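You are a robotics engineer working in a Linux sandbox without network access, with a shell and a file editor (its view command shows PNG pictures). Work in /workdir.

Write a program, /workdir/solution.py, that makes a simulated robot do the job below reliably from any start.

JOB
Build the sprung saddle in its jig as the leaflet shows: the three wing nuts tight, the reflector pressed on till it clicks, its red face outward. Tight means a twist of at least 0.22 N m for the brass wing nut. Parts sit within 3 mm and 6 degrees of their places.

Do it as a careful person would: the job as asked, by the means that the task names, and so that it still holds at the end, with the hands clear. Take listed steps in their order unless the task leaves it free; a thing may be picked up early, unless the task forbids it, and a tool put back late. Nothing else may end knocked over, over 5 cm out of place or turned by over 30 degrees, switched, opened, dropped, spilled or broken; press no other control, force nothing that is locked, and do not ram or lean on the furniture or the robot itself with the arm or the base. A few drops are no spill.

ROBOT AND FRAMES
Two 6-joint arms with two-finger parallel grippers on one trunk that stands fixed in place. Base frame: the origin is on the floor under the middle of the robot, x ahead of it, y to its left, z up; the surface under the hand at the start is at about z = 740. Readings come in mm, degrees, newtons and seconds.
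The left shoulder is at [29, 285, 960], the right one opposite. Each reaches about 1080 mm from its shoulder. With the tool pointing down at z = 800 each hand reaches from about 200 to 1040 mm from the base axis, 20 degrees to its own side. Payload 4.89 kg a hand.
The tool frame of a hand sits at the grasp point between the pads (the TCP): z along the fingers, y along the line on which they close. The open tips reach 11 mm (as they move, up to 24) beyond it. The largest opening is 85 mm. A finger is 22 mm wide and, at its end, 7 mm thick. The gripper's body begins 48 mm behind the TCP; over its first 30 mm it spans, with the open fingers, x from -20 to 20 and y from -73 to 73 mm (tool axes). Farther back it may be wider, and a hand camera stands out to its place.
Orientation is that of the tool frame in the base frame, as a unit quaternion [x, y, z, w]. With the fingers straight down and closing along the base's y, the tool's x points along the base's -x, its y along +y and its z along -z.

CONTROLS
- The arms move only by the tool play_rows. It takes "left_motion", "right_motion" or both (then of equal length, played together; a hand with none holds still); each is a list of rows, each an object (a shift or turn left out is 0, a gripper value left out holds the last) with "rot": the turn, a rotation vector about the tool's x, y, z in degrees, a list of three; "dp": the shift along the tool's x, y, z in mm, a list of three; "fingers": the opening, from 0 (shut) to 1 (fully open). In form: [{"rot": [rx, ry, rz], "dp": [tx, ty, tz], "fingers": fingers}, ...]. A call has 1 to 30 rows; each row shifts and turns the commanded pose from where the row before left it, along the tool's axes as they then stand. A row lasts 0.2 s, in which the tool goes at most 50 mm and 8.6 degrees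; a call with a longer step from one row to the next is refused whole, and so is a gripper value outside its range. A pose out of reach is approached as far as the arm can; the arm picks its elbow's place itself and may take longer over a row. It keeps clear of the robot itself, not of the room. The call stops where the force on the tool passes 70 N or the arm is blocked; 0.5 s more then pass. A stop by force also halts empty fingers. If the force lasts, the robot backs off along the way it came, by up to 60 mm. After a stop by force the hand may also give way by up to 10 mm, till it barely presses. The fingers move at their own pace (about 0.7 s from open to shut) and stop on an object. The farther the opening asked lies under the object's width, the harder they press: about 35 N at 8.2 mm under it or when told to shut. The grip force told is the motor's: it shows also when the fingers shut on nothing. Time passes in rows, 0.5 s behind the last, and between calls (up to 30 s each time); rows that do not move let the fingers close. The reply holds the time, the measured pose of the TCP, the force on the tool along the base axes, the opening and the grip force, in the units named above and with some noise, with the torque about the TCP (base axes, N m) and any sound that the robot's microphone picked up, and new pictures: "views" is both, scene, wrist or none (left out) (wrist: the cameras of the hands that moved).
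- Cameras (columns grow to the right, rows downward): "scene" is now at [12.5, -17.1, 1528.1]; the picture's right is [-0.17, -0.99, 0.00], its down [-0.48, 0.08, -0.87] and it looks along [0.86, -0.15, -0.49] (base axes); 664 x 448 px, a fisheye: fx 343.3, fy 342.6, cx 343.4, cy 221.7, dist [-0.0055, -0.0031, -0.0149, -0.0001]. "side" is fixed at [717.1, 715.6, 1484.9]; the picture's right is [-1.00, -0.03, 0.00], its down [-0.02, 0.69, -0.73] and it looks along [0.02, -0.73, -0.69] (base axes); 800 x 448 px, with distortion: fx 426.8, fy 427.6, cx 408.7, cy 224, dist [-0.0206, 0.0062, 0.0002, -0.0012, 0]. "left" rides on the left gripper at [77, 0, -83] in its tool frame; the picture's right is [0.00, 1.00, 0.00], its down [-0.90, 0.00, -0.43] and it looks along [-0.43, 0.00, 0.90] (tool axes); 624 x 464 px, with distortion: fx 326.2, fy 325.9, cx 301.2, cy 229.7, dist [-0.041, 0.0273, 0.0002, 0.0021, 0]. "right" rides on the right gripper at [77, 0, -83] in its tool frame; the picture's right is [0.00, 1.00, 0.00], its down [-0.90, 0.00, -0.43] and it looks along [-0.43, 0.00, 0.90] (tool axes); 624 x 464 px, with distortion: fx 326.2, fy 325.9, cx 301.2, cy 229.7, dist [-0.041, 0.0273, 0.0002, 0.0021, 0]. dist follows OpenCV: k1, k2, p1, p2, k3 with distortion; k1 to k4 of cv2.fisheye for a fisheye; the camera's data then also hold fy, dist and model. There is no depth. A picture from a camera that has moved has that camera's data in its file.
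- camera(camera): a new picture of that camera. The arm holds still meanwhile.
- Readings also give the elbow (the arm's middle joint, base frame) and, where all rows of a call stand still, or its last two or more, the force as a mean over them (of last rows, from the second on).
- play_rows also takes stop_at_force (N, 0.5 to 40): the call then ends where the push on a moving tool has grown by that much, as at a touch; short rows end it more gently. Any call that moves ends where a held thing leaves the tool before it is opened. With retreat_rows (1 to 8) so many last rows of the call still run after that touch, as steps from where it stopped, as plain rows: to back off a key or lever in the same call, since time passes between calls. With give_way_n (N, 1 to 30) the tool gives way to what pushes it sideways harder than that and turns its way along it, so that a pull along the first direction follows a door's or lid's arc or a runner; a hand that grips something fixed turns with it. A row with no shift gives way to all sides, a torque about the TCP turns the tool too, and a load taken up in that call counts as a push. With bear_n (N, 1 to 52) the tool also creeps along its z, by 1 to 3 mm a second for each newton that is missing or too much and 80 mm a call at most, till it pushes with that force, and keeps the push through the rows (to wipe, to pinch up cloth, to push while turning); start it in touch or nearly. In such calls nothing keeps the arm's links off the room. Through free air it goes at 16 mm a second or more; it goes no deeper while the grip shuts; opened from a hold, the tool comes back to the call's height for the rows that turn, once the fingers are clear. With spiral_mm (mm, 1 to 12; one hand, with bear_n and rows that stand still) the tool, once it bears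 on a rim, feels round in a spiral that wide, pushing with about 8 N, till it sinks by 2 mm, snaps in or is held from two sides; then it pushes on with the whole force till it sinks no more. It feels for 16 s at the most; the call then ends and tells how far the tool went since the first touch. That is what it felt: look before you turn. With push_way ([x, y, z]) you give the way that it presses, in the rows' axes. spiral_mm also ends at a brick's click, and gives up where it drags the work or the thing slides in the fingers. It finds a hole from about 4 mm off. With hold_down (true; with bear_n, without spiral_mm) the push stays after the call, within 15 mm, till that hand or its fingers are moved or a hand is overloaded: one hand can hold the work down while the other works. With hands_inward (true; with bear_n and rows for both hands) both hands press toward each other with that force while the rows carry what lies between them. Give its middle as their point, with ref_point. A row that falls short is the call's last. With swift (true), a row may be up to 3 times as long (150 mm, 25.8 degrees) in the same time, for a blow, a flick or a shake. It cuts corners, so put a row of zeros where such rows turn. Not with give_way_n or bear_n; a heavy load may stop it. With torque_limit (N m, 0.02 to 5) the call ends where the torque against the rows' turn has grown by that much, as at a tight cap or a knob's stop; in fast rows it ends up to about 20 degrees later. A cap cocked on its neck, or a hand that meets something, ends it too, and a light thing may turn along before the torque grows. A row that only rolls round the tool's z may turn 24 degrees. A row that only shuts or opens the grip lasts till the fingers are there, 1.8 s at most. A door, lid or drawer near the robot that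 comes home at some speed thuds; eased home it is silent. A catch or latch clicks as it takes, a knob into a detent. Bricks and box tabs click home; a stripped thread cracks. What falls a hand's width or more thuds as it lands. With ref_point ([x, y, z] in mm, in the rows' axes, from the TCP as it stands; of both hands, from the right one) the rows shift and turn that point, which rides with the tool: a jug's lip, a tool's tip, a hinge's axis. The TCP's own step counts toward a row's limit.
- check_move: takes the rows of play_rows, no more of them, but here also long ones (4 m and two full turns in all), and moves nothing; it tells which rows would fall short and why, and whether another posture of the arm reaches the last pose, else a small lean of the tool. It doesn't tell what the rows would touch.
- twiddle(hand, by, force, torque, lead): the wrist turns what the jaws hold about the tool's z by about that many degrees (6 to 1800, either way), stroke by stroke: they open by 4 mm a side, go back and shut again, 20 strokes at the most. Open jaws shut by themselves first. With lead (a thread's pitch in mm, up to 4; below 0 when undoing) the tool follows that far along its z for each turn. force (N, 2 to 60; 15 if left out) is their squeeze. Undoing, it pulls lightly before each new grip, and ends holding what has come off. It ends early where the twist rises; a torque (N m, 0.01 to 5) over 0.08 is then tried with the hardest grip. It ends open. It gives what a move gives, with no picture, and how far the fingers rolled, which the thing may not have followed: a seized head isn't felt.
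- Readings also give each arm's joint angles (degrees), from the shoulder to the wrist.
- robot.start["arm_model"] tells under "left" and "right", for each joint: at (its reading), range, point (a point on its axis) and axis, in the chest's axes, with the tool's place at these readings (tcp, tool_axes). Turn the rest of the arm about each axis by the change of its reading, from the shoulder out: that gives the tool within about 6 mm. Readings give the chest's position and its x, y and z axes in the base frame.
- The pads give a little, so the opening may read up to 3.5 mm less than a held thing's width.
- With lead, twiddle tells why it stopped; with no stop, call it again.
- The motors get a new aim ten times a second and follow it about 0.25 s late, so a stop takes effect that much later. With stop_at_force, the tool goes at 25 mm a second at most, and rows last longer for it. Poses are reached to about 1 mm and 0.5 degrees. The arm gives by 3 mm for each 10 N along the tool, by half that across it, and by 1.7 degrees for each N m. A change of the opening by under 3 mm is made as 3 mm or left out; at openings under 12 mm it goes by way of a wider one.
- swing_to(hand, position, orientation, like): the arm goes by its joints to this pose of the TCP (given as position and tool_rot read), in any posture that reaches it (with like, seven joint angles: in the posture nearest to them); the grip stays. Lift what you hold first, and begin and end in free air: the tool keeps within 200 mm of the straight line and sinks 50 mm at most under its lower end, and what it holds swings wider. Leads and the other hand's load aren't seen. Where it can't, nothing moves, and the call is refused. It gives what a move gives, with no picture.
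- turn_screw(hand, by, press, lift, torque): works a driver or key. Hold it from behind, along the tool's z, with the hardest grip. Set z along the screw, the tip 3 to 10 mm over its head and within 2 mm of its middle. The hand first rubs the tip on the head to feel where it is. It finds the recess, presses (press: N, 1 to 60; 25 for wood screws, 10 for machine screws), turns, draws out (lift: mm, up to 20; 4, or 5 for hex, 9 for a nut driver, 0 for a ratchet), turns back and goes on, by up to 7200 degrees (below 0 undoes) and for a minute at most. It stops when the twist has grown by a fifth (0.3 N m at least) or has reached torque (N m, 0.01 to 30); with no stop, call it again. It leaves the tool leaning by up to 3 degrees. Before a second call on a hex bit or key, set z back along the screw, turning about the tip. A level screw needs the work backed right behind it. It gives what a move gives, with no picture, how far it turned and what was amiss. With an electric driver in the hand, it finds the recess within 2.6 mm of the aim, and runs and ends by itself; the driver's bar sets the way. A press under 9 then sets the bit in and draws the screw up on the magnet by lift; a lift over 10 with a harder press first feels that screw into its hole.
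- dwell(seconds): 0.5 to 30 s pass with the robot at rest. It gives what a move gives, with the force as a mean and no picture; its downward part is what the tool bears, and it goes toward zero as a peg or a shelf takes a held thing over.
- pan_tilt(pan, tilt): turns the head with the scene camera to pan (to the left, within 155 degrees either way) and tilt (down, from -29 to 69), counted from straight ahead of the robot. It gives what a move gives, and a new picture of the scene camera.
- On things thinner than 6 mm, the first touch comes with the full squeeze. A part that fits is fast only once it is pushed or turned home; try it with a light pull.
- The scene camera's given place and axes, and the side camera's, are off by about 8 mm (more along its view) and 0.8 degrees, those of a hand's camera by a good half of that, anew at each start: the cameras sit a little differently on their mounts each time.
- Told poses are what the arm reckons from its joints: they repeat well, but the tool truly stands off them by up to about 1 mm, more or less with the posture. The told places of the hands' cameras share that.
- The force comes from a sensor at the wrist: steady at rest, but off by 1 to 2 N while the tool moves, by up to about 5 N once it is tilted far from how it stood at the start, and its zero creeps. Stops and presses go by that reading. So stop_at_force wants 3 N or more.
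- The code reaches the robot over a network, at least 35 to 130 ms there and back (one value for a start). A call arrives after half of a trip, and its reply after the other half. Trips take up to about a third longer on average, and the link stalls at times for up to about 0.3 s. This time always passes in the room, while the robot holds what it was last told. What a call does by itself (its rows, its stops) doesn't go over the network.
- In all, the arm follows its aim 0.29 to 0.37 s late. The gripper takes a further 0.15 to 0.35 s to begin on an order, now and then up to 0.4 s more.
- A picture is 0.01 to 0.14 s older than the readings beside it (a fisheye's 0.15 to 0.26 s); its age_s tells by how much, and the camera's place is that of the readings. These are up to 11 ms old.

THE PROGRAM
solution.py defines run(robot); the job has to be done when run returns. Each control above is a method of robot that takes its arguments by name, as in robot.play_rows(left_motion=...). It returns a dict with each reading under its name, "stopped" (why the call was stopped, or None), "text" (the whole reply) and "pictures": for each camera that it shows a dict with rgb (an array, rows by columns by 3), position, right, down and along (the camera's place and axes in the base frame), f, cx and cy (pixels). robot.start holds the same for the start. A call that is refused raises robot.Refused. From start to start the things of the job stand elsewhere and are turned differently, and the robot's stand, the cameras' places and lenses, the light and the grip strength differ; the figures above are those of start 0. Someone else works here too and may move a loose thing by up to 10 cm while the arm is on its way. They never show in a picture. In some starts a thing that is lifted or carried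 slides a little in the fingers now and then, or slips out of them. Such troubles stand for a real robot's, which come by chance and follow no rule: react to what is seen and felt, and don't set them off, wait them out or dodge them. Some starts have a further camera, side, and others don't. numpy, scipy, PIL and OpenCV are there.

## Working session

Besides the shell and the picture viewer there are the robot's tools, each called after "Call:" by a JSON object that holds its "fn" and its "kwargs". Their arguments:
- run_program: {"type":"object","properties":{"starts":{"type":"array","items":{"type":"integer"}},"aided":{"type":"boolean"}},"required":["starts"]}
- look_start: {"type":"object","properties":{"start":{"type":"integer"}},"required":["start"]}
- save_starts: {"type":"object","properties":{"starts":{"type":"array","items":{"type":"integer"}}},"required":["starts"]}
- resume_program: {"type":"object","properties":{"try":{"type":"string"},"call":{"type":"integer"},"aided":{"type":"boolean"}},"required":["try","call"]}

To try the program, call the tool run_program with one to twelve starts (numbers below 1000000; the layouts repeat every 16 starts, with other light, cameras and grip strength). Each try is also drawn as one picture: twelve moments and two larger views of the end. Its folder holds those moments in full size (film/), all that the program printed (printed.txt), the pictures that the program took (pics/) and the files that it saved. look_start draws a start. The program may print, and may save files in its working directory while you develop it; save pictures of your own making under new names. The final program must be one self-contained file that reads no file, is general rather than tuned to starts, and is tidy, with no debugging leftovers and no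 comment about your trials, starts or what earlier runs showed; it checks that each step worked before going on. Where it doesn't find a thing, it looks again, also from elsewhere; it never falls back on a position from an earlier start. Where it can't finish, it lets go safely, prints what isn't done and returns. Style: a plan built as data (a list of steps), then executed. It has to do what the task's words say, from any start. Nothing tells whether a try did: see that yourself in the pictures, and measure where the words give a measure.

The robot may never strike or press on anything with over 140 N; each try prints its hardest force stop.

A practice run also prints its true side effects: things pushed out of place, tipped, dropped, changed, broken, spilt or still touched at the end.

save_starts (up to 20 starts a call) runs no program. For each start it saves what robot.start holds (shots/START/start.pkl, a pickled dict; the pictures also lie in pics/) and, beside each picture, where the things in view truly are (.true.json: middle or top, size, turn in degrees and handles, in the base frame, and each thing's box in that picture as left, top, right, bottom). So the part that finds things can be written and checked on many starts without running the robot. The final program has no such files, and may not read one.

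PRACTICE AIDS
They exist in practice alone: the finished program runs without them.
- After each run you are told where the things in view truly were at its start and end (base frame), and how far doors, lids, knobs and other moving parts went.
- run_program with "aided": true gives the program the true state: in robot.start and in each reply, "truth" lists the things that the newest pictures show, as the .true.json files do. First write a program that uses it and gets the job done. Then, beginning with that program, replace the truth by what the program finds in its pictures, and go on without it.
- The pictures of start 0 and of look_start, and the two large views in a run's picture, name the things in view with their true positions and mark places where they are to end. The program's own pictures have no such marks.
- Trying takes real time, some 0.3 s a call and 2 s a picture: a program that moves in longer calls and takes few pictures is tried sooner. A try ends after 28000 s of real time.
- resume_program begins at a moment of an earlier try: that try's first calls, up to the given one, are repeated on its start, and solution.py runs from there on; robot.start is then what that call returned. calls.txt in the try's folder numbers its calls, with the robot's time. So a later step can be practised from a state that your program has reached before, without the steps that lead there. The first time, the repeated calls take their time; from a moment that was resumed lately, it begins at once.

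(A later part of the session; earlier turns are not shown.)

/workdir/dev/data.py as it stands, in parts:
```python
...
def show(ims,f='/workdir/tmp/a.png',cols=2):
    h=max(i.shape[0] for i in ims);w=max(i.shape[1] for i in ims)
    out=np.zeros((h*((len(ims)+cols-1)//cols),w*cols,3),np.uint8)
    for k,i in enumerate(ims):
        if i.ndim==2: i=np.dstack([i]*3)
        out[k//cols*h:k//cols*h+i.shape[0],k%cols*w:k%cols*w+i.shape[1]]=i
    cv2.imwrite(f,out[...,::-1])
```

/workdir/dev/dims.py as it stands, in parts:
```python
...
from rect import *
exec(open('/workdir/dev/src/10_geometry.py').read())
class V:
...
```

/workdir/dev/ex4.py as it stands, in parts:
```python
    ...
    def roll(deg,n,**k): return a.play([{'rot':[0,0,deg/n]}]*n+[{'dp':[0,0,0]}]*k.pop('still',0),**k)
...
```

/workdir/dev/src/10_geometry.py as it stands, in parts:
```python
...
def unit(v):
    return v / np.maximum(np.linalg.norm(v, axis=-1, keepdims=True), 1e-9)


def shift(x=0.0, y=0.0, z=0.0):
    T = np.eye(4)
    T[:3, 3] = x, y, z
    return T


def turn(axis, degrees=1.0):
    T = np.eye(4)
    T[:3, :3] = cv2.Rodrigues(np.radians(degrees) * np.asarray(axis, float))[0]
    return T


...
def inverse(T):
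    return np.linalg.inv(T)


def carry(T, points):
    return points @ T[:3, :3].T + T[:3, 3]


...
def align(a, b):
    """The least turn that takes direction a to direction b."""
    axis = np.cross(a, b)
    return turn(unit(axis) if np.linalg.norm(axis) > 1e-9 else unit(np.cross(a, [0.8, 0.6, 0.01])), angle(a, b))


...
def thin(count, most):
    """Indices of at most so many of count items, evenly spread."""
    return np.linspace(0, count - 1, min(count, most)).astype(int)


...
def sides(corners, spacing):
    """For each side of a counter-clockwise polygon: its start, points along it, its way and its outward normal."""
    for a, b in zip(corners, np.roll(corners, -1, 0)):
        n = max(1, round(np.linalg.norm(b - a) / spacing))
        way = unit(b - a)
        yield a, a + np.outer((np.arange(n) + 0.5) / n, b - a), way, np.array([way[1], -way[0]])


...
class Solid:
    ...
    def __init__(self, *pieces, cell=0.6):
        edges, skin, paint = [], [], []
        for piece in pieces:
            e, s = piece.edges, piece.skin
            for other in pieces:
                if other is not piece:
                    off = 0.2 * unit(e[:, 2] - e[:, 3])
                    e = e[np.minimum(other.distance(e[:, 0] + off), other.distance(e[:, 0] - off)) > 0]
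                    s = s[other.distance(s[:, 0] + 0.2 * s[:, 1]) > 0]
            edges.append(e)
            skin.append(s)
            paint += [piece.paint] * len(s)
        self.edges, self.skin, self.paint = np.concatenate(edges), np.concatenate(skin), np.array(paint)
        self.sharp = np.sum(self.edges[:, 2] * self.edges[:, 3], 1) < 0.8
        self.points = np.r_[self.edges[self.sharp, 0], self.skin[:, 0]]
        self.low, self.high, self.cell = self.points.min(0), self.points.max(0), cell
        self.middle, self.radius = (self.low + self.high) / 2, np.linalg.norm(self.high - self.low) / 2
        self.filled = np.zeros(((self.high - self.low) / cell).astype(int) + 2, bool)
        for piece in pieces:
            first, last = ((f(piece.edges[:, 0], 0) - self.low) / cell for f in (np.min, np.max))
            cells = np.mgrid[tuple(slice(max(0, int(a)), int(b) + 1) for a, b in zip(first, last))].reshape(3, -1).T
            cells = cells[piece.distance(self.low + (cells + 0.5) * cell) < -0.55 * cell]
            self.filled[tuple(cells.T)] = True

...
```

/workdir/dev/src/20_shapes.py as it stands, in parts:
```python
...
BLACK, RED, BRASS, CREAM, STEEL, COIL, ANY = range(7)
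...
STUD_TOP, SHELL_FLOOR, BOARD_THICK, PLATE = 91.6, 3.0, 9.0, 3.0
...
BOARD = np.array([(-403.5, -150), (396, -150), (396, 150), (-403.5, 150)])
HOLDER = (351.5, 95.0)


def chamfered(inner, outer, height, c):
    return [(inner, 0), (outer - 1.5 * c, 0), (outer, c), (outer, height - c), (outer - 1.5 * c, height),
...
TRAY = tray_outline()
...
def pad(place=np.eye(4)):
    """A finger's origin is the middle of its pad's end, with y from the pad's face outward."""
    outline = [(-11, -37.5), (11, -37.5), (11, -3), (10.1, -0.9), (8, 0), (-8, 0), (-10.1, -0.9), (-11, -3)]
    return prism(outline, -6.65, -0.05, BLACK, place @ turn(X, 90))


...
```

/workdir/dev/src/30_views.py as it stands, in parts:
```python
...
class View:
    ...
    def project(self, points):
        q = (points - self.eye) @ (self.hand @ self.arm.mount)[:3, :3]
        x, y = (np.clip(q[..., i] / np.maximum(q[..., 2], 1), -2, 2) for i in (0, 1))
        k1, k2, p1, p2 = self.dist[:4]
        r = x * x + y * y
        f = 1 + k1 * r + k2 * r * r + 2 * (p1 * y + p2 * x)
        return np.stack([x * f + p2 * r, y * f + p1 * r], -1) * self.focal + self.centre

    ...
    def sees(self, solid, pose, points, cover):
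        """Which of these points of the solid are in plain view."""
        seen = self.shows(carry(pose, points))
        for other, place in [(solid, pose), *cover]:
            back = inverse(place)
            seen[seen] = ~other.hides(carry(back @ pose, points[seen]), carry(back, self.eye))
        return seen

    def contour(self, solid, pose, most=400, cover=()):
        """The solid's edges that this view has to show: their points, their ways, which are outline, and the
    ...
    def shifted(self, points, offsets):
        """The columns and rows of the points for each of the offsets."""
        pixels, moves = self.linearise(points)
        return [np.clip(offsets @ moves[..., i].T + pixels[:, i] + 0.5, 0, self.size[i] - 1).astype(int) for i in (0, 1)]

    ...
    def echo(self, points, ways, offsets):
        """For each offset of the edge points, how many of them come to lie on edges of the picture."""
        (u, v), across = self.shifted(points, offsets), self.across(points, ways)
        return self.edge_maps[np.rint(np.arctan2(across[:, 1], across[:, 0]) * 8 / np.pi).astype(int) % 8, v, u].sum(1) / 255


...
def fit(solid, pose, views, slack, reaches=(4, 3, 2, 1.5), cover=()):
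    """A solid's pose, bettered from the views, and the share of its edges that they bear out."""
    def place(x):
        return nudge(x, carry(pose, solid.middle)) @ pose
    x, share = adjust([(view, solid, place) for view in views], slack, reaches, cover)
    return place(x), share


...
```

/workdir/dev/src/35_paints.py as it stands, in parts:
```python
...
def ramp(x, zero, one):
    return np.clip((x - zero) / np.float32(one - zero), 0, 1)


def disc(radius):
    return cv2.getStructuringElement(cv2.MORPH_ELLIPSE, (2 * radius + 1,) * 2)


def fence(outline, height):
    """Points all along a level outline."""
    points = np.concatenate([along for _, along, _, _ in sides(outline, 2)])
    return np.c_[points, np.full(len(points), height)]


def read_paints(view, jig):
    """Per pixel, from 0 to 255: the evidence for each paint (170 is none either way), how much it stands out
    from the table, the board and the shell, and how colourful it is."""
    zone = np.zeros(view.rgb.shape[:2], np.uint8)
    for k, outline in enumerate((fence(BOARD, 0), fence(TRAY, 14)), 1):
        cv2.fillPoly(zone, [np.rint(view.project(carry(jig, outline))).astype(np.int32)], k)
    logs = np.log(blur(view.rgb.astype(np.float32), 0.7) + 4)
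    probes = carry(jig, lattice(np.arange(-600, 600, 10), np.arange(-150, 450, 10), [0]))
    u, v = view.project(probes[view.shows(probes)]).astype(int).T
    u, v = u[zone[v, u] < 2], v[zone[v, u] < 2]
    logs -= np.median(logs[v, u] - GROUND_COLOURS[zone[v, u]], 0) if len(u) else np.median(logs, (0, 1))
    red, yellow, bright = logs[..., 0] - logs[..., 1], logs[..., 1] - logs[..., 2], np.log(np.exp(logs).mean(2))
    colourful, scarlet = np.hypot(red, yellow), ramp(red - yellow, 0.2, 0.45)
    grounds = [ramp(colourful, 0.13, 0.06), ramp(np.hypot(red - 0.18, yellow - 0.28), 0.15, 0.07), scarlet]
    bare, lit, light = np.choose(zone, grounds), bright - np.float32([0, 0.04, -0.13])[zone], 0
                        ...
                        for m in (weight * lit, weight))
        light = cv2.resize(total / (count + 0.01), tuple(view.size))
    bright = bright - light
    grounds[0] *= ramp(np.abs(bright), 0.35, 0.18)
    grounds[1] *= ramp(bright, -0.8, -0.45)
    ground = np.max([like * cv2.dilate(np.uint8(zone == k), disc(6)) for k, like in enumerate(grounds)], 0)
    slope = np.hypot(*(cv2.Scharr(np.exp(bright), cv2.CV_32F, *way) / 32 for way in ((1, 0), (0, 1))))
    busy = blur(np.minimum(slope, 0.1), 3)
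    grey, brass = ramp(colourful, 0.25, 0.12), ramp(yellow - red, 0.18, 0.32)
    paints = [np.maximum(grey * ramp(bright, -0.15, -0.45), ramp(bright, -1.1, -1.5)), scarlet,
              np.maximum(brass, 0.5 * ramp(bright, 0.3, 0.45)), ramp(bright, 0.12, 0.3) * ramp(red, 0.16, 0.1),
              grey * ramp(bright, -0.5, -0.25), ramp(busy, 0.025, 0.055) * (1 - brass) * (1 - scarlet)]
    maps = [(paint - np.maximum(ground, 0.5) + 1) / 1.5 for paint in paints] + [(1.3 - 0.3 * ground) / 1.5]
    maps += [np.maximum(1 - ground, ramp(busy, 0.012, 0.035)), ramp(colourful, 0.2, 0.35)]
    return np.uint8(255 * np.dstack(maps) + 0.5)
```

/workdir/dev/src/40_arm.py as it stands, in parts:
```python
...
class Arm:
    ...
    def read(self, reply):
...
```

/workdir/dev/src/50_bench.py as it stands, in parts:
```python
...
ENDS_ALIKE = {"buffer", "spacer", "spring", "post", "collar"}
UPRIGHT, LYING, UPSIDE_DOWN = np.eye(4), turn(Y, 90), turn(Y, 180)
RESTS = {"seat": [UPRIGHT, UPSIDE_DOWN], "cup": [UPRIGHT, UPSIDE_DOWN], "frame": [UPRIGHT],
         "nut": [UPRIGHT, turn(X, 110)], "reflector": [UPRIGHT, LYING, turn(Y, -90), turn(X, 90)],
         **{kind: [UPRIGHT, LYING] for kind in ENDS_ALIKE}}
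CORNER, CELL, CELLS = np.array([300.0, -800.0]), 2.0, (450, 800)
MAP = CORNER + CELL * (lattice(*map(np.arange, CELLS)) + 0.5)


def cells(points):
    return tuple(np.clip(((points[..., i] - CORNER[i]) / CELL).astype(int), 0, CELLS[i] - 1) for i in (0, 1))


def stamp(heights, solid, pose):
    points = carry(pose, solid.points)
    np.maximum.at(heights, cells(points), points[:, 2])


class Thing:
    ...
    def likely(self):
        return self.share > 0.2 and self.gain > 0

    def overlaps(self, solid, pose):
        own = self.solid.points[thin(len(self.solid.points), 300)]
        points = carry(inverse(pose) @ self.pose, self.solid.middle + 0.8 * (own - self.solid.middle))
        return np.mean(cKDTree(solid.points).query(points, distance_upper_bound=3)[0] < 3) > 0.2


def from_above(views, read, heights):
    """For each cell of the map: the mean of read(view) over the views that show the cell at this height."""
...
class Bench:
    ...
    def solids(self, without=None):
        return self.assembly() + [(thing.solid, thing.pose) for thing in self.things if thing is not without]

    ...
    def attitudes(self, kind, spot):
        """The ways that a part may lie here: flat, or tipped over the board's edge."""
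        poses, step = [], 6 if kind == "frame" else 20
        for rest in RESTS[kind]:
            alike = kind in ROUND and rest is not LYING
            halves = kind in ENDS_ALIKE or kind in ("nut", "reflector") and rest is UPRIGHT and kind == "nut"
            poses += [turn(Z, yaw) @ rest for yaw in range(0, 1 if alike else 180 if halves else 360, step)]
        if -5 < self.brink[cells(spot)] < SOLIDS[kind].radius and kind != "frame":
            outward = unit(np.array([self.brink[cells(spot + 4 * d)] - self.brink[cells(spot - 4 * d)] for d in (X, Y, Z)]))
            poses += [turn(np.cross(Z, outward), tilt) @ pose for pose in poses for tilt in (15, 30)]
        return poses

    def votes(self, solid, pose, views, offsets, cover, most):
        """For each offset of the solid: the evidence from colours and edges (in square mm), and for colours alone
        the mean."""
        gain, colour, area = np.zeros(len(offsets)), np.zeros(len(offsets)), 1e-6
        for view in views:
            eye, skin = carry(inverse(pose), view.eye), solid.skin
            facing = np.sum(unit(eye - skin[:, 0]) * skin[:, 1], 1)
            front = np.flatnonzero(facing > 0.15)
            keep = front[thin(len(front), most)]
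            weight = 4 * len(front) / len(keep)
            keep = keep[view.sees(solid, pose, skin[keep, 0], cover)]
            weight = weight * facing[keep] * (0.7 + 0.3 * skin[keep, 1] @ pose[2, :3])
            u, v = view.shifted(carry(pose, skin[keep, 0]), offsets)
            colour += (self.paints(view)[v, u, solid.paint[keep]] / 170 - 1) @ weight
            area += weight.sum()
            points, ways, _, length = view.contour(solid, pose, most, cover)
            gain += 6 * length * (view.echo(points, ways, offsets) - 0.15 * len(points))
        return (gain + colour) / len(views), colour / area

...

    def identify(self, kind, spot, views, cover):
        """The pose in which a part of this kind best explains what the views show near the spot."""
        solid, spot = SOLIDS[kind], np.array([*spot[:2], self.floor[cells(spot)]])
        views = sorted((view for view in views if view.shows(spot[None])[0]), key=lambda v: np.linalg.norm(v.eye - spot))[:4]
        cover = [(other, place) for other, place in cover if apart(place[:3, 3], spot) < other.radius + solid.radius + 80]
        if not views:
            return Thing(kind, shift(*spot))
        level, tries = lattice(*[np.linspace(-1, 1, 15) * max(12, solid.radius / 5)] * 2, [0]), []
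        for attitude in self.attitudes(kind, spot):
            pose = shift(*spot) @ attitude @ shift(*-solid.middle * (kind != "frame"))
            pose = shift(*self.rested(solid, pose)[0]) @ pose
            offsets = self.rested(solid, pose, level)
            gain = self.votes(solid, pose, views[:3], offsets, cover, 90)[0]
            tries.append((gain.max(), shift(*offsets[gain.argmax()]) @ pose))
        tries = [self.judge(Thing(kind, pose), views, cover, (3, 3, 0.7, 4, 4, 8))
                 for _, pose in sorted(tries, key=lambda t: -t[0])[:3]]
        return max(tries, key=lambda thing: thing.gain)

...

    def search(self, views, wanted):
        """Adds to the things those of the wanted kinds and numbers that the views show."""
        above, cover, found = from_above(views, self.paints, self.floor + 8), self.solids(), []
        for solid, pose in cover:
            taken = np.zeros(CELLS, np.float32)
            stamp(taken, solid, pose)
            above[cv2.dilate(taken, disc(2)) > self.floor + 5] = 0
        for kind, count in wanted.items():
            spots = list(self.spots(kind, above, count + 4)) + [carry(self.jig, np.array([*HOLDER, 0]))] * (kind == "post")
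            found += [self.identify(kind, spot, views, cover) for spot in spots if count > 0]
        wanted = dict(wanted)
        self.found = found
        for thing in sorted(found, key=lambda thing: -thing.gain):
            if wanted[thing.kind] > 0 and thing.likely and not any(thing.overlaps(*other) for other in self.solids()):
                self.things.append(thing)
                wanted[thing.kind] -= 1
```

View /workdir/tmp/a.png

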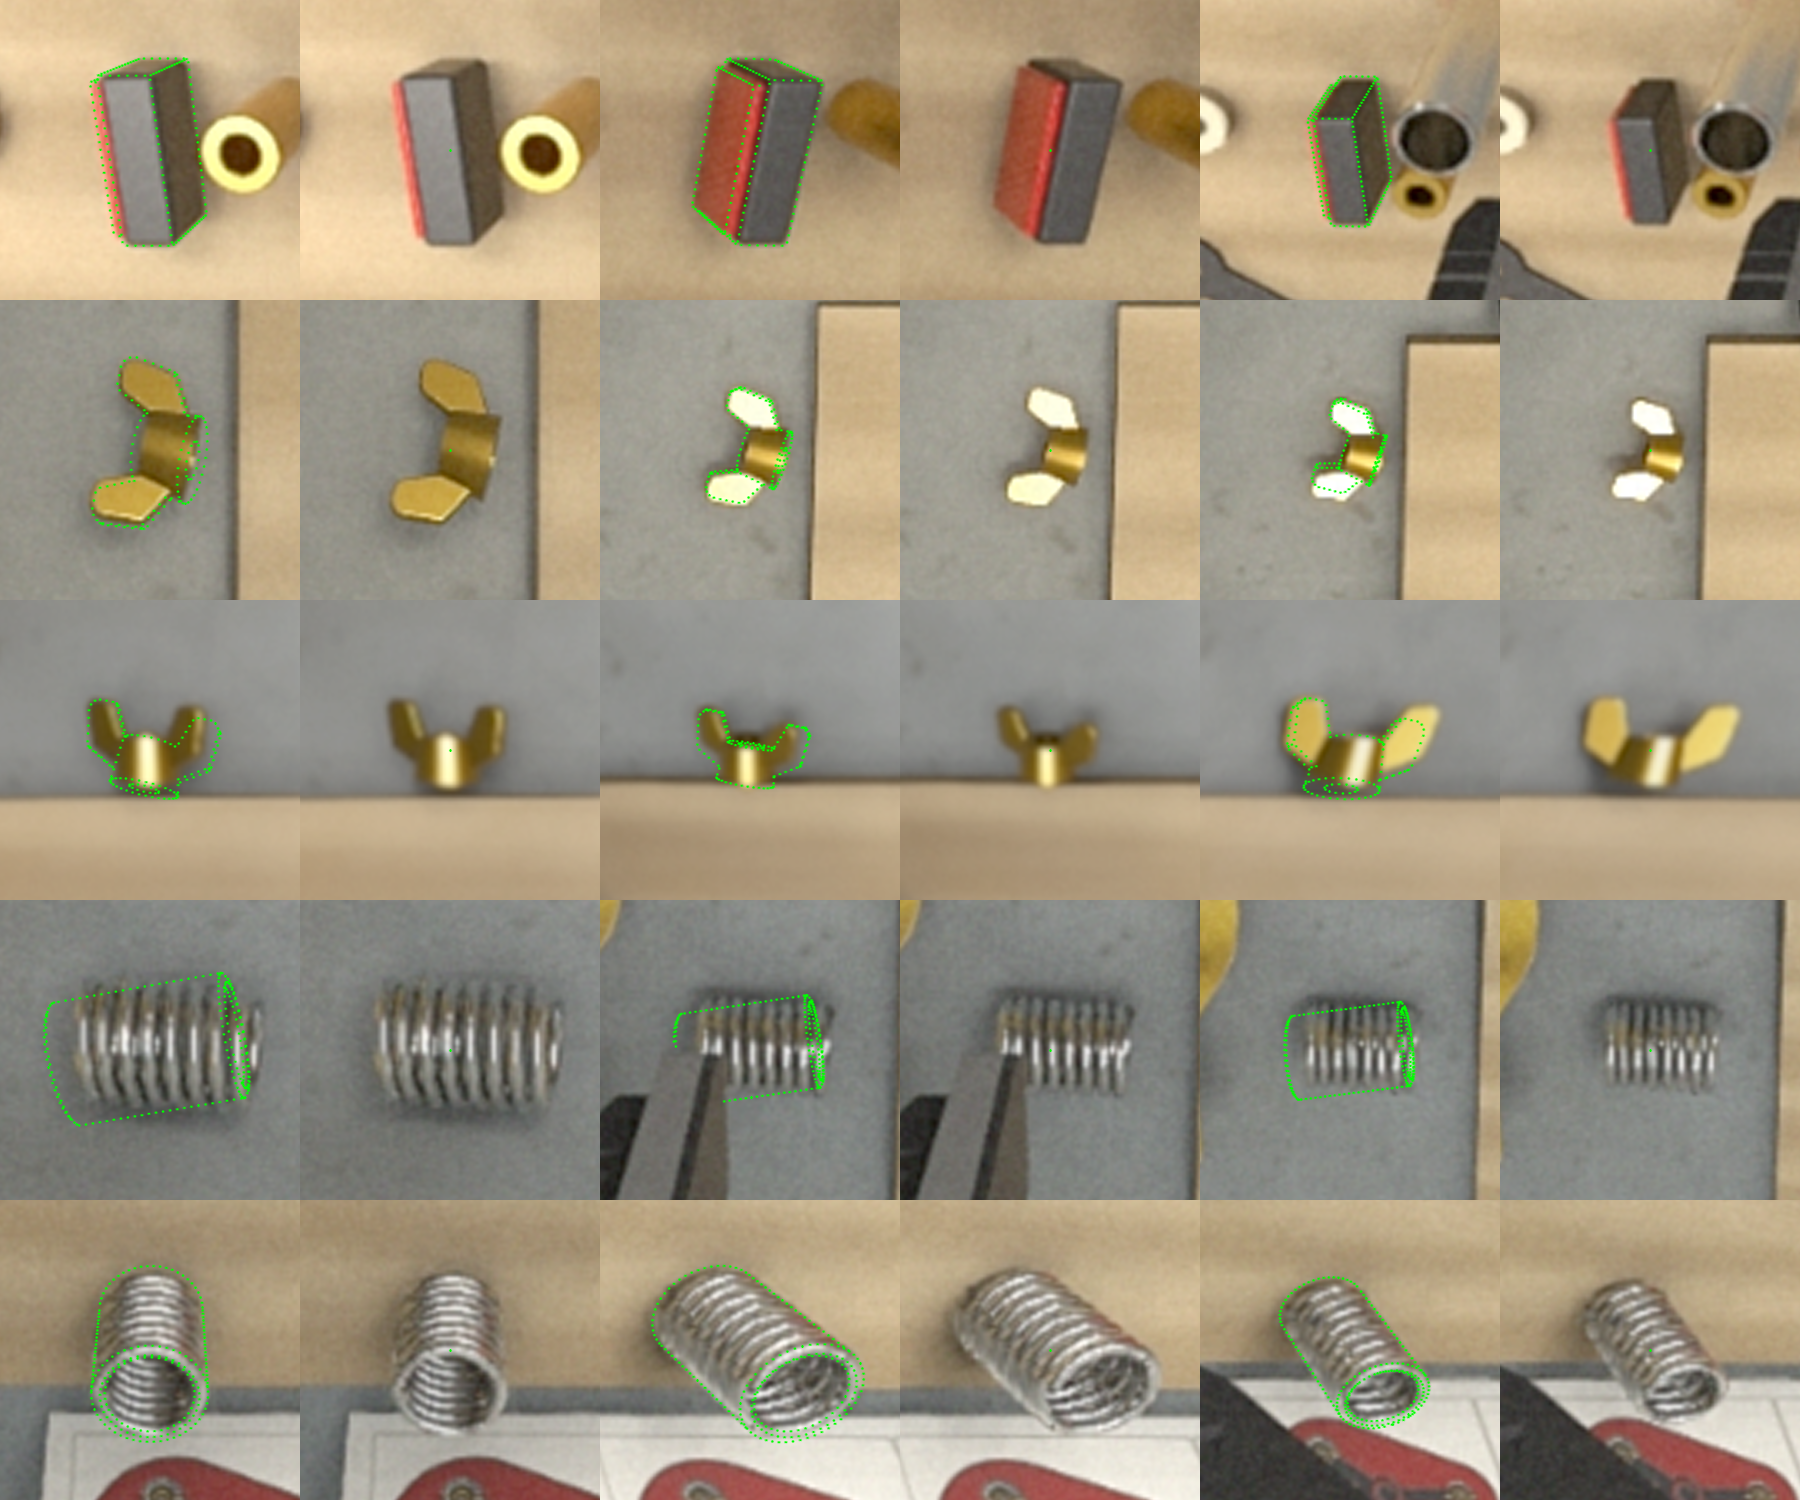

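```bash
cd /workdir && python3 - <<'E'
p='/workdir/dev/src/35_paints.py';s=open(p).read()
s=s.replace('''    zone = np.zeros(view.rgb.shape[:2], np.uint8)
    for k, outline in enumerate((fence(BOARD, 0), fence(TRAY, 14)), 1):
        cv2.fillPoly(zone, [np.rint(view.project(carry(jig, outline))).astype(np.int32)], k)
''','''    def stencil(outline, pose):
        points = np.concatenate([along for _, along, _, _ in sides(outline, 4)])
        pixels = view.project(carry(jig @ pose, np.pad(points, ((0, 0), (0, 1)))))
        return cv2.fillPoly(np.zeros(view.rgb.shape[:2], np.uint8), [np.rint(pixels).astype(np.int32)], 1)
    zone = np.maximum(stencil(BOARD, np.eye(4)), 2 * stencil(TRAY, shift(z=14)))
''')
s=s.replace('''def fence(outline, height):
    """Points all along a level outline."""
    points = np.concatenate([along for _, along, _, _ in sides(outline, 2)])
    return np.c_[points, np.full(len(points), height)]


''','')
s=s.replace("ramp(yellow - red, 0.18, 0.32)\n","ramp(yellow - np.abs(red), 0.18, 0.32)\n")
s=s.replace('''    return np.uint8(255 * np.dstack(maps) + 0.5)''','''    maps = np.uint8(255 * np.dstack(maps) + 0.5)
    maps[stencil(LEAFLET, LEAFLET_PLACE) > 0] = [150] * 7 + [0, 0]
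    return maps''')
open(p,'w').write(s)
p='/workdir/dev/src/20_shapes.py';s=open(p).read()
s=s.replace('''HOLDER = (351.5, 95.0)
''','''HOLDER = (351.5, 95.0)
LEAFLET = np.array([(-237.0, 0), (227, 0), (227, 310), (-237, 310)])  # with room for its play behind the board
LEAFLET_PLACE = shift(0, -160, -BOARD_THICK) @ turn(X, 115)
''')
open(p,'w').write(s)
p='/workdir/dev/src/50_bench.py';s=open(p).read()
a=s.index('UPRIGHT, LYING');b=s.index('CORNER, CELL')
s=s[:a]+'''UPRIGHT, LYING, UPSIDE_DOWN = np.eye(4), turn(Y, 90), turn(Y, 180)
RESTS = {  # how a part may lie, and after what turn about the vertical it looks the same
    **{kind: [(UPRIGHT, 0), (LYING, 180)] for kind in ENDS_ALIKE},
    "seat": [(UPRIGHT, 0), (UPSIDE_DOWN, 0)],
    "cup": [(UPRIGHT, 0), (UPSIDE_DOWN, 0)],
    "frame": [(UPRIGHT, 360)],
    "nut": [(UPRIGHT, 180)] + [(turn(X, 92) @ turn(Z, roll), 360) for roll in (-15, 15)],
    "reflector": [(UPRIGHT, 360), (LYING, 180), (turn(Y, -90), 180), (turn(X, 90), 360)],
}
'''+s[b:]
a=s.index('        poses, step = [], 6');b=s.index('        if -5 < self.brink')
s=s[:a]+'''        step = 6 if kind == "frame" else 12 if kind in ("spring", "post", "spacer") else 20
        poses = [turn(Z, yaw) @ rest for rest, period in RESTS[kind] for yaw in range(0, max(period, 1), step)]
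'''+s[b:]
a=s.index('    def votes(');b=s.index('    def identify(')
s=s[:a]+'''    def tint(self, solid, pose, views, offsets, cover, most):
        """For each offset of the solid: the colours' evidence, in square mm and as a mean. Its paints count for it
        within its outline, and against it just outside."""
        inside, outside, area = np.zeros(len(offsets)), np.zeros(len(offsets)), 1e-6
        for view in views:
            eye, skin, paints = carry(inverse(pose), view.eye), solid.skin, self.paints(view)
            facing = np.einsum("ni,ni->n", unit(eye - skin[:, 0]), skin[:, 1])
            front = np.flatnonzero(facing > 0.15)
            keep = front[thin(len(front), most)]
            weight = 4 * len(front) / len(keep)
            keep = keep[view.sees(solid, pose, skin[keep, 0], cover)]
            weight = weight * facing[keep] * (0.7 + 0.3 * skin[keep, 1] @ pose[2, :3])
            u, v = view.shifted(carry(pose, skin[keep, 0]), offsets)
            inside += (paints[v, u, solid.paint[keep]] / 170 - 1) @ weight
            area += weight.sum()
            halo = solid.halo(eye, 3.5)
            u, v = view.shifted(carry(pose, halo[view.sees(solid, pose, halo, cover)]), offsets)
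            outside += np.maximum(paints[v, u, solid.main_paint] / 170 - 1, 0).sum(1) * solid.radius
        return (inside - outside) / len(views), inside / area

    def votes(self, solid, pose, views, offsets, cover):
        """For each offset of the solid: the evidence from colours and edges."""
        contours = [(view, *view.contour(solid, pose, 90, cover)) for view in views]
        edges = sum(length * (view.echo(points, ways, offsets) - 0.15 * len(points)) for view, points, ways, _, length in contours)
        return self.tint(solid, pose, views, offsets, cover, 90)[0] + EDGE_WORTH[solid.main_paint == COIL] * edges / len(views)

    def judge(self, thing, views, cover, slack):
        """Lays the thing on the pictures' edges and tells how well they bear it out."""
        thing.pose, thing.share = fit(thing.solid, thing.pose, views, slack, cover=cover)
        gain, colour = self.tint(thing.solid, thing.pose, views, np.zeros((1, 3)), cover, 400)
        length = np.mean([len(c[0]) * c[3] for c in (view.contour(thing.solid, thing.pose, 200, cover) for view in views)])
        thing.gain = gain[0] + 2 * EDGE_WORTH[thing.kind == "spring"] * length * (thing.share - 0.27)
        thing.colour = colour[0]
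        return thing

'''+s[b:]
s=s.replace("gain = self.votes(solid, pose, views[:3], offsets, cover, 90)[0]","gain = self.votes(solid, pose, views[:3], offsets, cover)")
s=s.replace("CORNER, CELL, CELLS =","EDGE_WORTH = (6.0, 2.0)  # square mm of colour that a mm of edge is worth; less among a spring's coils\nCORNER, CELL, CELLS =")
s=s.replace("return self.share > 0.2 and self.gain > 0","return self.share > 0.24 and self.gain > 60 and self.colour > -0.08")
a=s.index('    def search(')
s=s[:a]+'''    def search(self, views, wanted):
        """Adds to the things those of the wanted kinds and numbers that the views show."""
        above, wanted, tried, known = from_above(views, self.paints, self.floor + 8), dict(wanted), [], None
        self.found = []
        while known != len(self.things) and any(wanted.values()):
            known, cover, found, taken = len(self.things), self.solids(), [], np.zeros(CELLS, np.float32)
            for solid, pose in cover:
                stamp(taken, solid, pose)
            above[cv2.dilate(taken, disc(2)) > self.floor + 1.5] = 0
            for kind in [kind for kind in wanted if wanted[kind]]:
                spots = [carry(self.jig, np.array([*HOLDER, 0]))] if kind == "post" and not tried[:1] + [] else self.spots(kind, above, wanted[kind] + 1 + 4 * bool(tried))
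                found += [self.identify(kind, spot, views, cover) for spot in spots]
            self.found += found
            for thing in sorted(found, key=lambda thing: -thing.gain):
                sure = tried or thing.share > 0.4
                if wanted[thing.kind] and thing.likely and sure and not any(thing.overlaps(*other) for other in self.solids()):
                    self.things.append(thing)
                    wanted[thing.kind] -= 1
            known, tried = known if tried else None, [1]
'''
open(p,'w').write(s)
p='/workdir/dev/src/10_geometry.py';s=open(p).read()
s=s.replace('''        self.sharp = np.sum''','''        self.main_paint = np.bincount(self.paint).argmax()
        self.sharp = np.sum''')
s+='''
    def halo(self, eye, gap):
        """Points around its outline as seen from the eye, so far out."""
        a = np.linspace(0, 2 * np.pi, 16, endpoint=False)
        outward = carry(align(Z, eye - self.middle), np.c_[np.cos(a), np.sin(a), 0 * a])
        points = self.points[thin(len(self.points), 400)]
        corners = points[(unit(points - eye) @ outward.T).argmax(0)] + gap * outward
        steps = np.linalg.norm(np.roll(corners, -1, 0) - corners, axis=1)
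        along = np.cumsum(steps) - steps
        return np.transpose([np.interp(np.arange(32) / 32 * steps.sum(), along, c, period=steps.sum()) for c in corners.T])
'''
open(p,'w').write(s)
E
(python3 dev/det.py 0 1 2 3 4 5 6 7 > tmp/d1.txt &  python3 dev/det.py 8 9 10 11 12 13 14 15 > tmp/d2.txt; wait); cat tmp/d1.txt tmp/d2.txt
```

```text
Traceback (most recent call last):
  File "/workdir/dev/det.py", line 22, in <module>
    for n in map(int,sys.argv[1:]): B,V=one(n,len(sys.argv)==2)
                                        ~~~^^^^^^^^^^^^^^^^^^^^
  File "/workdir/dev/det.py", line 7, in one
    sh=find_shell(V,740.);t1=time.time();B=Bench(sh,V);t2=time.time();B.search(V,KIT);t3=time.time()
                                                                      ~~~~~~~~^^^^^^^
  File "/workdir/dev/src/50_bench.py", line 204, in search
    found += [self.identify(kind, spot, views, cover) for spot in spots]
              ~~~~~~~~~~~~~^^^^^^^^^^^^^^^^^^^^^^^^^^
  File "/workdir/dev/src/50_bench.py", line 178, in identify
    gain = self.votes(solid, pose, views[:3], offsets, cover)
  File "/workdir/dev/src/50_bench.py", line 155, in votes
    return self.tint(solid, pose, views, offsets, cover, 90)[0] + EDGE_WORTH[solid.main_paint == COIL] * edges / len(views)
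                                                                  ~~~~~~~~~~^^^^^^^^^^^^^^^^^^^^^^^^^^
TypeError: tuple indices must be integers or slices, not numpy.bool
Traceback (most recent call last):
  File "/workdir/dev/det.py", line 22, in <module>
    for n in map(int,sys.argv[1:]): B,V=one(n,len(sys.argv)==2)
                                        ~~~^^^^^^^^^^^^^^^^^^^^
  File "/workdir/dev/det.py", line 7, in one
    sh=find_shell(V,740.);t1=time.time();B=Bench(sh,V);t2=time.time();B.search(V,KIT);t3=time.time()
                                                                      ~~~~~~~~^^^^^^^
  File "/workdir/dev/src/50_bench.py", line 204, in search
    found += [self.identify(kind, spot, views, cover) for spot in spots]
              ~~~~~~~~~~~~~^^^^^^^^^^^^^^^^^^^^^^^^^^
  File "/workdir/dev/src/50_bench.py", line 178, in identify
    gain = self.votes(solid, pose, views[:3], offsets, cover)
  File "/workdir/dev/src/50_bench.py", line 155, in votes
    return self.tint(solid, pose, views, offsets, cover, 90)[0] + EDGE_WORTH[solid.main_paint == COIL] * edges / len(views)
                                                                  ~~~~~~~~~~^^^^^^^^^^^^^^^^^^^^^^^^^^
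TypeError: tuple indices must be integers or slices, not numpy.bool
```

```bash
cd /workdir && python3 - <<'E'
p='/workdir/dev/src/50_bench.py';s=open(p).read()
s=s.replace("EDGE_WORTH[solid.main_paint == COIL]","edge_worth(solid)").replace('EDGE_WORTH[thing.kind == "spring"]',"edge_worth(thing.solid)")
s=s.replace("EDGE_WORTH = (6.0, 2.0)  # square mm of colour that a mm of edge is worth; less among a spring's coils\n","")
s=s.replace('''def stamp(''','''def edge_worth(solid):
    """The square mm of colour that a mm of edge is worth as evidence; among a spring's coils edges are cheap."""
    return 2.0 if solid.main_paint == COIL else 6.0


def stamp(''')
a=s.index('    def search(')
s=s[:a]+'''    def search(self, views, wanted):
        """Adds to the things those of the wanted kinds and numbers that the views show, the clearest first."""
        above, wanted, found = from_above(views, self.paints, self.floor + 8), Counter(wanted), {}
        for spare, least in ((1, 0.45), (3, 0.35), (6, 0.0)):
            cover, taken = self.solids(), np.zeros(CELLS, np.float32)
            for solid, pose in cover:
                stamp(taken, solid, pose)
            above[cv2.dilate(taken, disc(2)) > self.floor + 1.5] = 0
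            for kind in +wanted:
                in_holder = kind == "post" and spare == 1
                for spot in [carry(self.jig, np.r_[HOLDER, 0])] if in_holder else self.spots(kind, above, wanted[kind] + spare):
                    if (kind, *spot) not in found:
                        found[kind, *spot] = self.identify(kind, spot, views, cover)
            for thing in sorted(found.values(), key=lambda thing: -thing.gain):
                if wanted[thing.kind] and thing.likely and thing.share > least:
                    if not any(thing.overlaps(*other) for other in self.solids()):
                        self.things.append(thing)
                        wanted[thing.kind] -= 1
        self.found = list(found.values())
'''
s=s.replace("found[kind, *spot]","found[(kind, *spot)]")
open(p,'w').write(s)
p='/workdir/dev/src/10_geometry.py';s=open(p).read()
s="from collections import Counter\n"+s
open(p,'w').write(s)
E
(python3 dev/det.py 0 1 2 3 4 5 6 7 > tmp/d1.txt &  python3 dev/det.py 8 9 10 11 12 13 14 15 > tmp/d2.txt; wait); cat tmp/d1.txt tmp/d2.txt
```

```text
== 0 [830.7   4.8 748.9] [-0.33 -0.36 -0.09] times 1.6 1.7 13.6 18
   spring    [ 905. -450.  756.] tilt  94 g   338 c  0.23 s 0.35 [ 0.49 -4.8  -0.11]
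  + nut       [ 971. -302.  760.] tilt   1 g   912 c  0.31 s 0.55
  + reflector [835. 229. 757.] tilt  87 g  1907 c  0.23 s 0.62
== 1 [830.  -46.2 749.3] [ 0.05  0.01 -0.96] times 1.6 1.7 11.7 18
   seat      [ 670. -383.  751.] tilt  19 g  2011 c  0.48 s 0.63 [-0.23  0.41 -2.1 ]
   buffer    [748. 358. 749.] tilt  28 g   569 c  0.08 s 0.61 [-0.04 -0.96 -0.84]
  + nut       [ 918. -438.  758.] tilt   0 g  1416 c  0.43 s 0.65
  + reflector [671. 115. 754.] tilt  66 g  1913 c  0.27 s 0.65
   - post      [750. 360. 752.] tilt  89 g   396 c  0.10 s 0.34
== 2 [829.8 -45.2 749. ] [ 0.38 -0.58 -0.86] times 1.4 1.6 9.4 18
  + nut       [ 940. -447.  759.] tilt   0 g  1044 c  0.40 s 0.56
  + reflector [795. 250. 763.] tilt   1 g  1725 c  0.09 s 0.72
== 3 [829.3   3.7 749.1] [ 0.68 -0.28 -0.94] times 1.5 1.7 9.3 18
  + nut       [ 824. -281.  760.] tilt   1 g  1687 c  0.47 s 0.71
  + reflector [796. 381. 757.] tilt  90 g  2162 c  0.19 s 0.69
== 4 [829.8   3.7 749.1] [ 0.27 -0.29 -1.  ] times 1.5 1.6 9.6 18
   collar    [664. 217. 751.] tilt  16 g  1577 c  0.47 s 0.65 [ 0.27 -0.66 -0.25]
  + nut       [ 926. -358.  759.] tilt   1 g  1251 c  0.44 s 0.61
  + reflector [814. 398. 757.] tilt  90 g  1639 c  0.21 s 0.58
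== 5 [880.    3.9 749.1] [ 0.36 -0.32 -0.82] times 1.5 1.6 10.6 18
   seat      [ 714. -348.  751.] tilt  16 g  2172 c  0.48 s 0.67 [-0.29 -0.36 -0.29]
   nut       [ 778. -421.  749.] tilt  89 g   829 c  0.22 s 0.55 [-0.08  0.05  0.14]
  + nut       [ 877. -396.  760.] tilt   1 g  1339 c  0.43 s 0.63
  + reflector [845. 299. 764.] tilt   1 g  1711 c  0.13 s 0.67
== 6 [830.    3.8 750.1] [ 0.41 -0.55 -1.06] times 1.5 1.7 9.4 18
   collar    [676. 366. 754.] tilt  27 g  1830 c  0.46 s 0.73 [ 0.56 -0.53  0.13]
  + nut       [1002. -332.  749.] tilt 128 g   830 c  0.37 s 0.59
  + reflector [795. 299. 764.] tilt   1 g  1758 c  0.13 s 0.72
== 7 [829.9   3.7 748.9] [ 0.13  0.03 -1.07] times 1.5 1.6 9.0 18
   spring    [ 962. -325.  770.] tilt   2 g   611 c  0.30 s 0.45 [-0.52  0.25 -2.53]
  + nut       [ 807. -315.  758.] tilt   0 g  1308 c  0.38 s 0.62
  + reflector [797. 247. 757.] tilt  89 g  2246 c  0.25 s 0.67
   - collar    [792. 247. 766.] tilt  92 g   188 c  0.48 s 0.29
== 8 [830.    3.9 749.8] [ 0.24 -0.28 -1.2 ] times 1.6 1.8 10.0 18
   buffer    [673. 312. 750.] tilt  31 g   847 c  0.13 s 0.67 [ 0.11 -0.23 -0.2 ]
  + nut       [ 878. -354.  760.] tilt   1 g  1181 c  0.46 s 0.67
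  + reflector [807. 413. 753.] tilt 108 g  1961 c  0.25 s 0.64
== 9 [830.3   4.4 749.3] [ 0.35 -0.25 -0.83] times 1.5 1.7 11.8 18
   seat      [ 732. -413.  751.] tilt  16 g  1860 c  0.47 s 0.61 [ 1.08 -0.34 -0.99]
   spring    [ 806. -446.  756.] tilt  93 g   428 c  0.30 s 0.33 [ 1.54 -1.15 -1.06]
   nut       [ 970. -412.  753.] tilt  33 g  1032 c  0.35 s 0.55 [ 0.48 -0.11 -0.55]
  + nut       [ 791. -331.  759.] tilt   0 g  1245 c  0.36 s 0.60
  + reflector [795. 300. 763.] tilt   1 g  1761 c  0.09 s 0.71
== 10 [830.7 104.1 749.4] [-0.26 -0.11 -0.23] times 1.4 1.7 11.3 18
   seat      [ 672. -145.  753.] tilt  24 g  2098 c  0.47 s 0.65 [-0.56 -0.15  0.06]
   spring    [ 844. -349.  756.] tilt  88 g   366 c  0.32 s 0.32 [-1.49 -1.2   0.25]
   cup       [ 986. -170.  752.] tilt  37 g   775 c  0.02 s 0.49 [ 0.81  0.05 -0.53]
  + nut       [ 919. -221.  760.] tilt   1 g  1376 c  0.43 s 0.67
  + reflector [702. 244. 758.] tilt  89 g  2349 c  0.30 s 0.78
== 11 [879.2 -96.3 748.8] [ 0.82 -0.48 -0.96] times 1.6 1.7 10.1 18
   seat      [ 720. -452.  753.] tilt  22 g  1921 c  0.48 s 0.61 [0.53 0.69 0.78]
   cup       [ 910. -369.  754.] tilt   9 g   942 c  0.27 s 0.53 [ 0.61  0.17 -0.74]
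   buffer    [723.  90. 749.] tilt  32 g   863 c  0.16 s 0.73 [ 0.18 -1.31 -1.69]
  + nut       [ 954. -486.  760.] tilt   0 g  1209 c  0.43 s 0.61
  + reflector [845. 175. 756.] tilt  90 g  2389 c  0.22 s 0.71
   - collar    [843. 175. 764.] tilt  86 g   376 c  0.48 s 0.34
== 12 [830.8 103.4 748.9] [-0.02  0.19 -0.17] times 1.4 1.5 9.1 18
  + nut       [ 929. -234.  760.] tilt   2 g  1138 c  0.41 s 0.58
  + reflector [795. 400. 764.] tilt   1 g  1730 c  0.11 s 0.71
== 13 [830.1 -45.5 748.9] [ 0.1  -0.28 -0.51] times 1.4 1.6 10.7 18
   buffer    [990. 235. 750.] tilt  24 g   867 c  0.19 s 0.65 [ 0.    0.01 -0.12]
   buffer    [811. 359. 750.] tilt  27 g   888 c  0.17 s 0.68 [-0.06  0.2   0.12]
  + nut       [ 833. -370.  759.] tilt   2 g  1102 c  0.43 s 0.55
  + reflector [683.  91. 756.] tilt  93 g  1631 c  0.18 s 0.61
== 14 [829.9 103.6 748.7] [-0.17 -0.03 -0.23] times 1.5 1.6 10.8 18
   nut       [ 664. -138.  749.] tilt  92 g   717 c  0.35 s 0.45 [ 0.12  0.3  -0.18]
  + reflector [795. 399. 764.] tilt   1 g  1882 c  0.14 s 0.74
  + nut       [ 998. -214.  748.] tilt  92 g   488 c  0.21 s 0.42
== 15 [829.7 104.1 749.5] [ 0.13 -0.29 -0.72] times 1.5 1.6 10.3 18
   buffer    [791. 509. 750.] tilt  28 g  1005 c  0.17 s 0.74 [-0.46 -0.3   0.46]
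  + nut       [ 781. -271.  760.] tilt   1 g  1185 c  0.32 s 0.60
  + reflector [776. 396. 757.] tilt  89 g  1649 c  0.06 s 0.61
```

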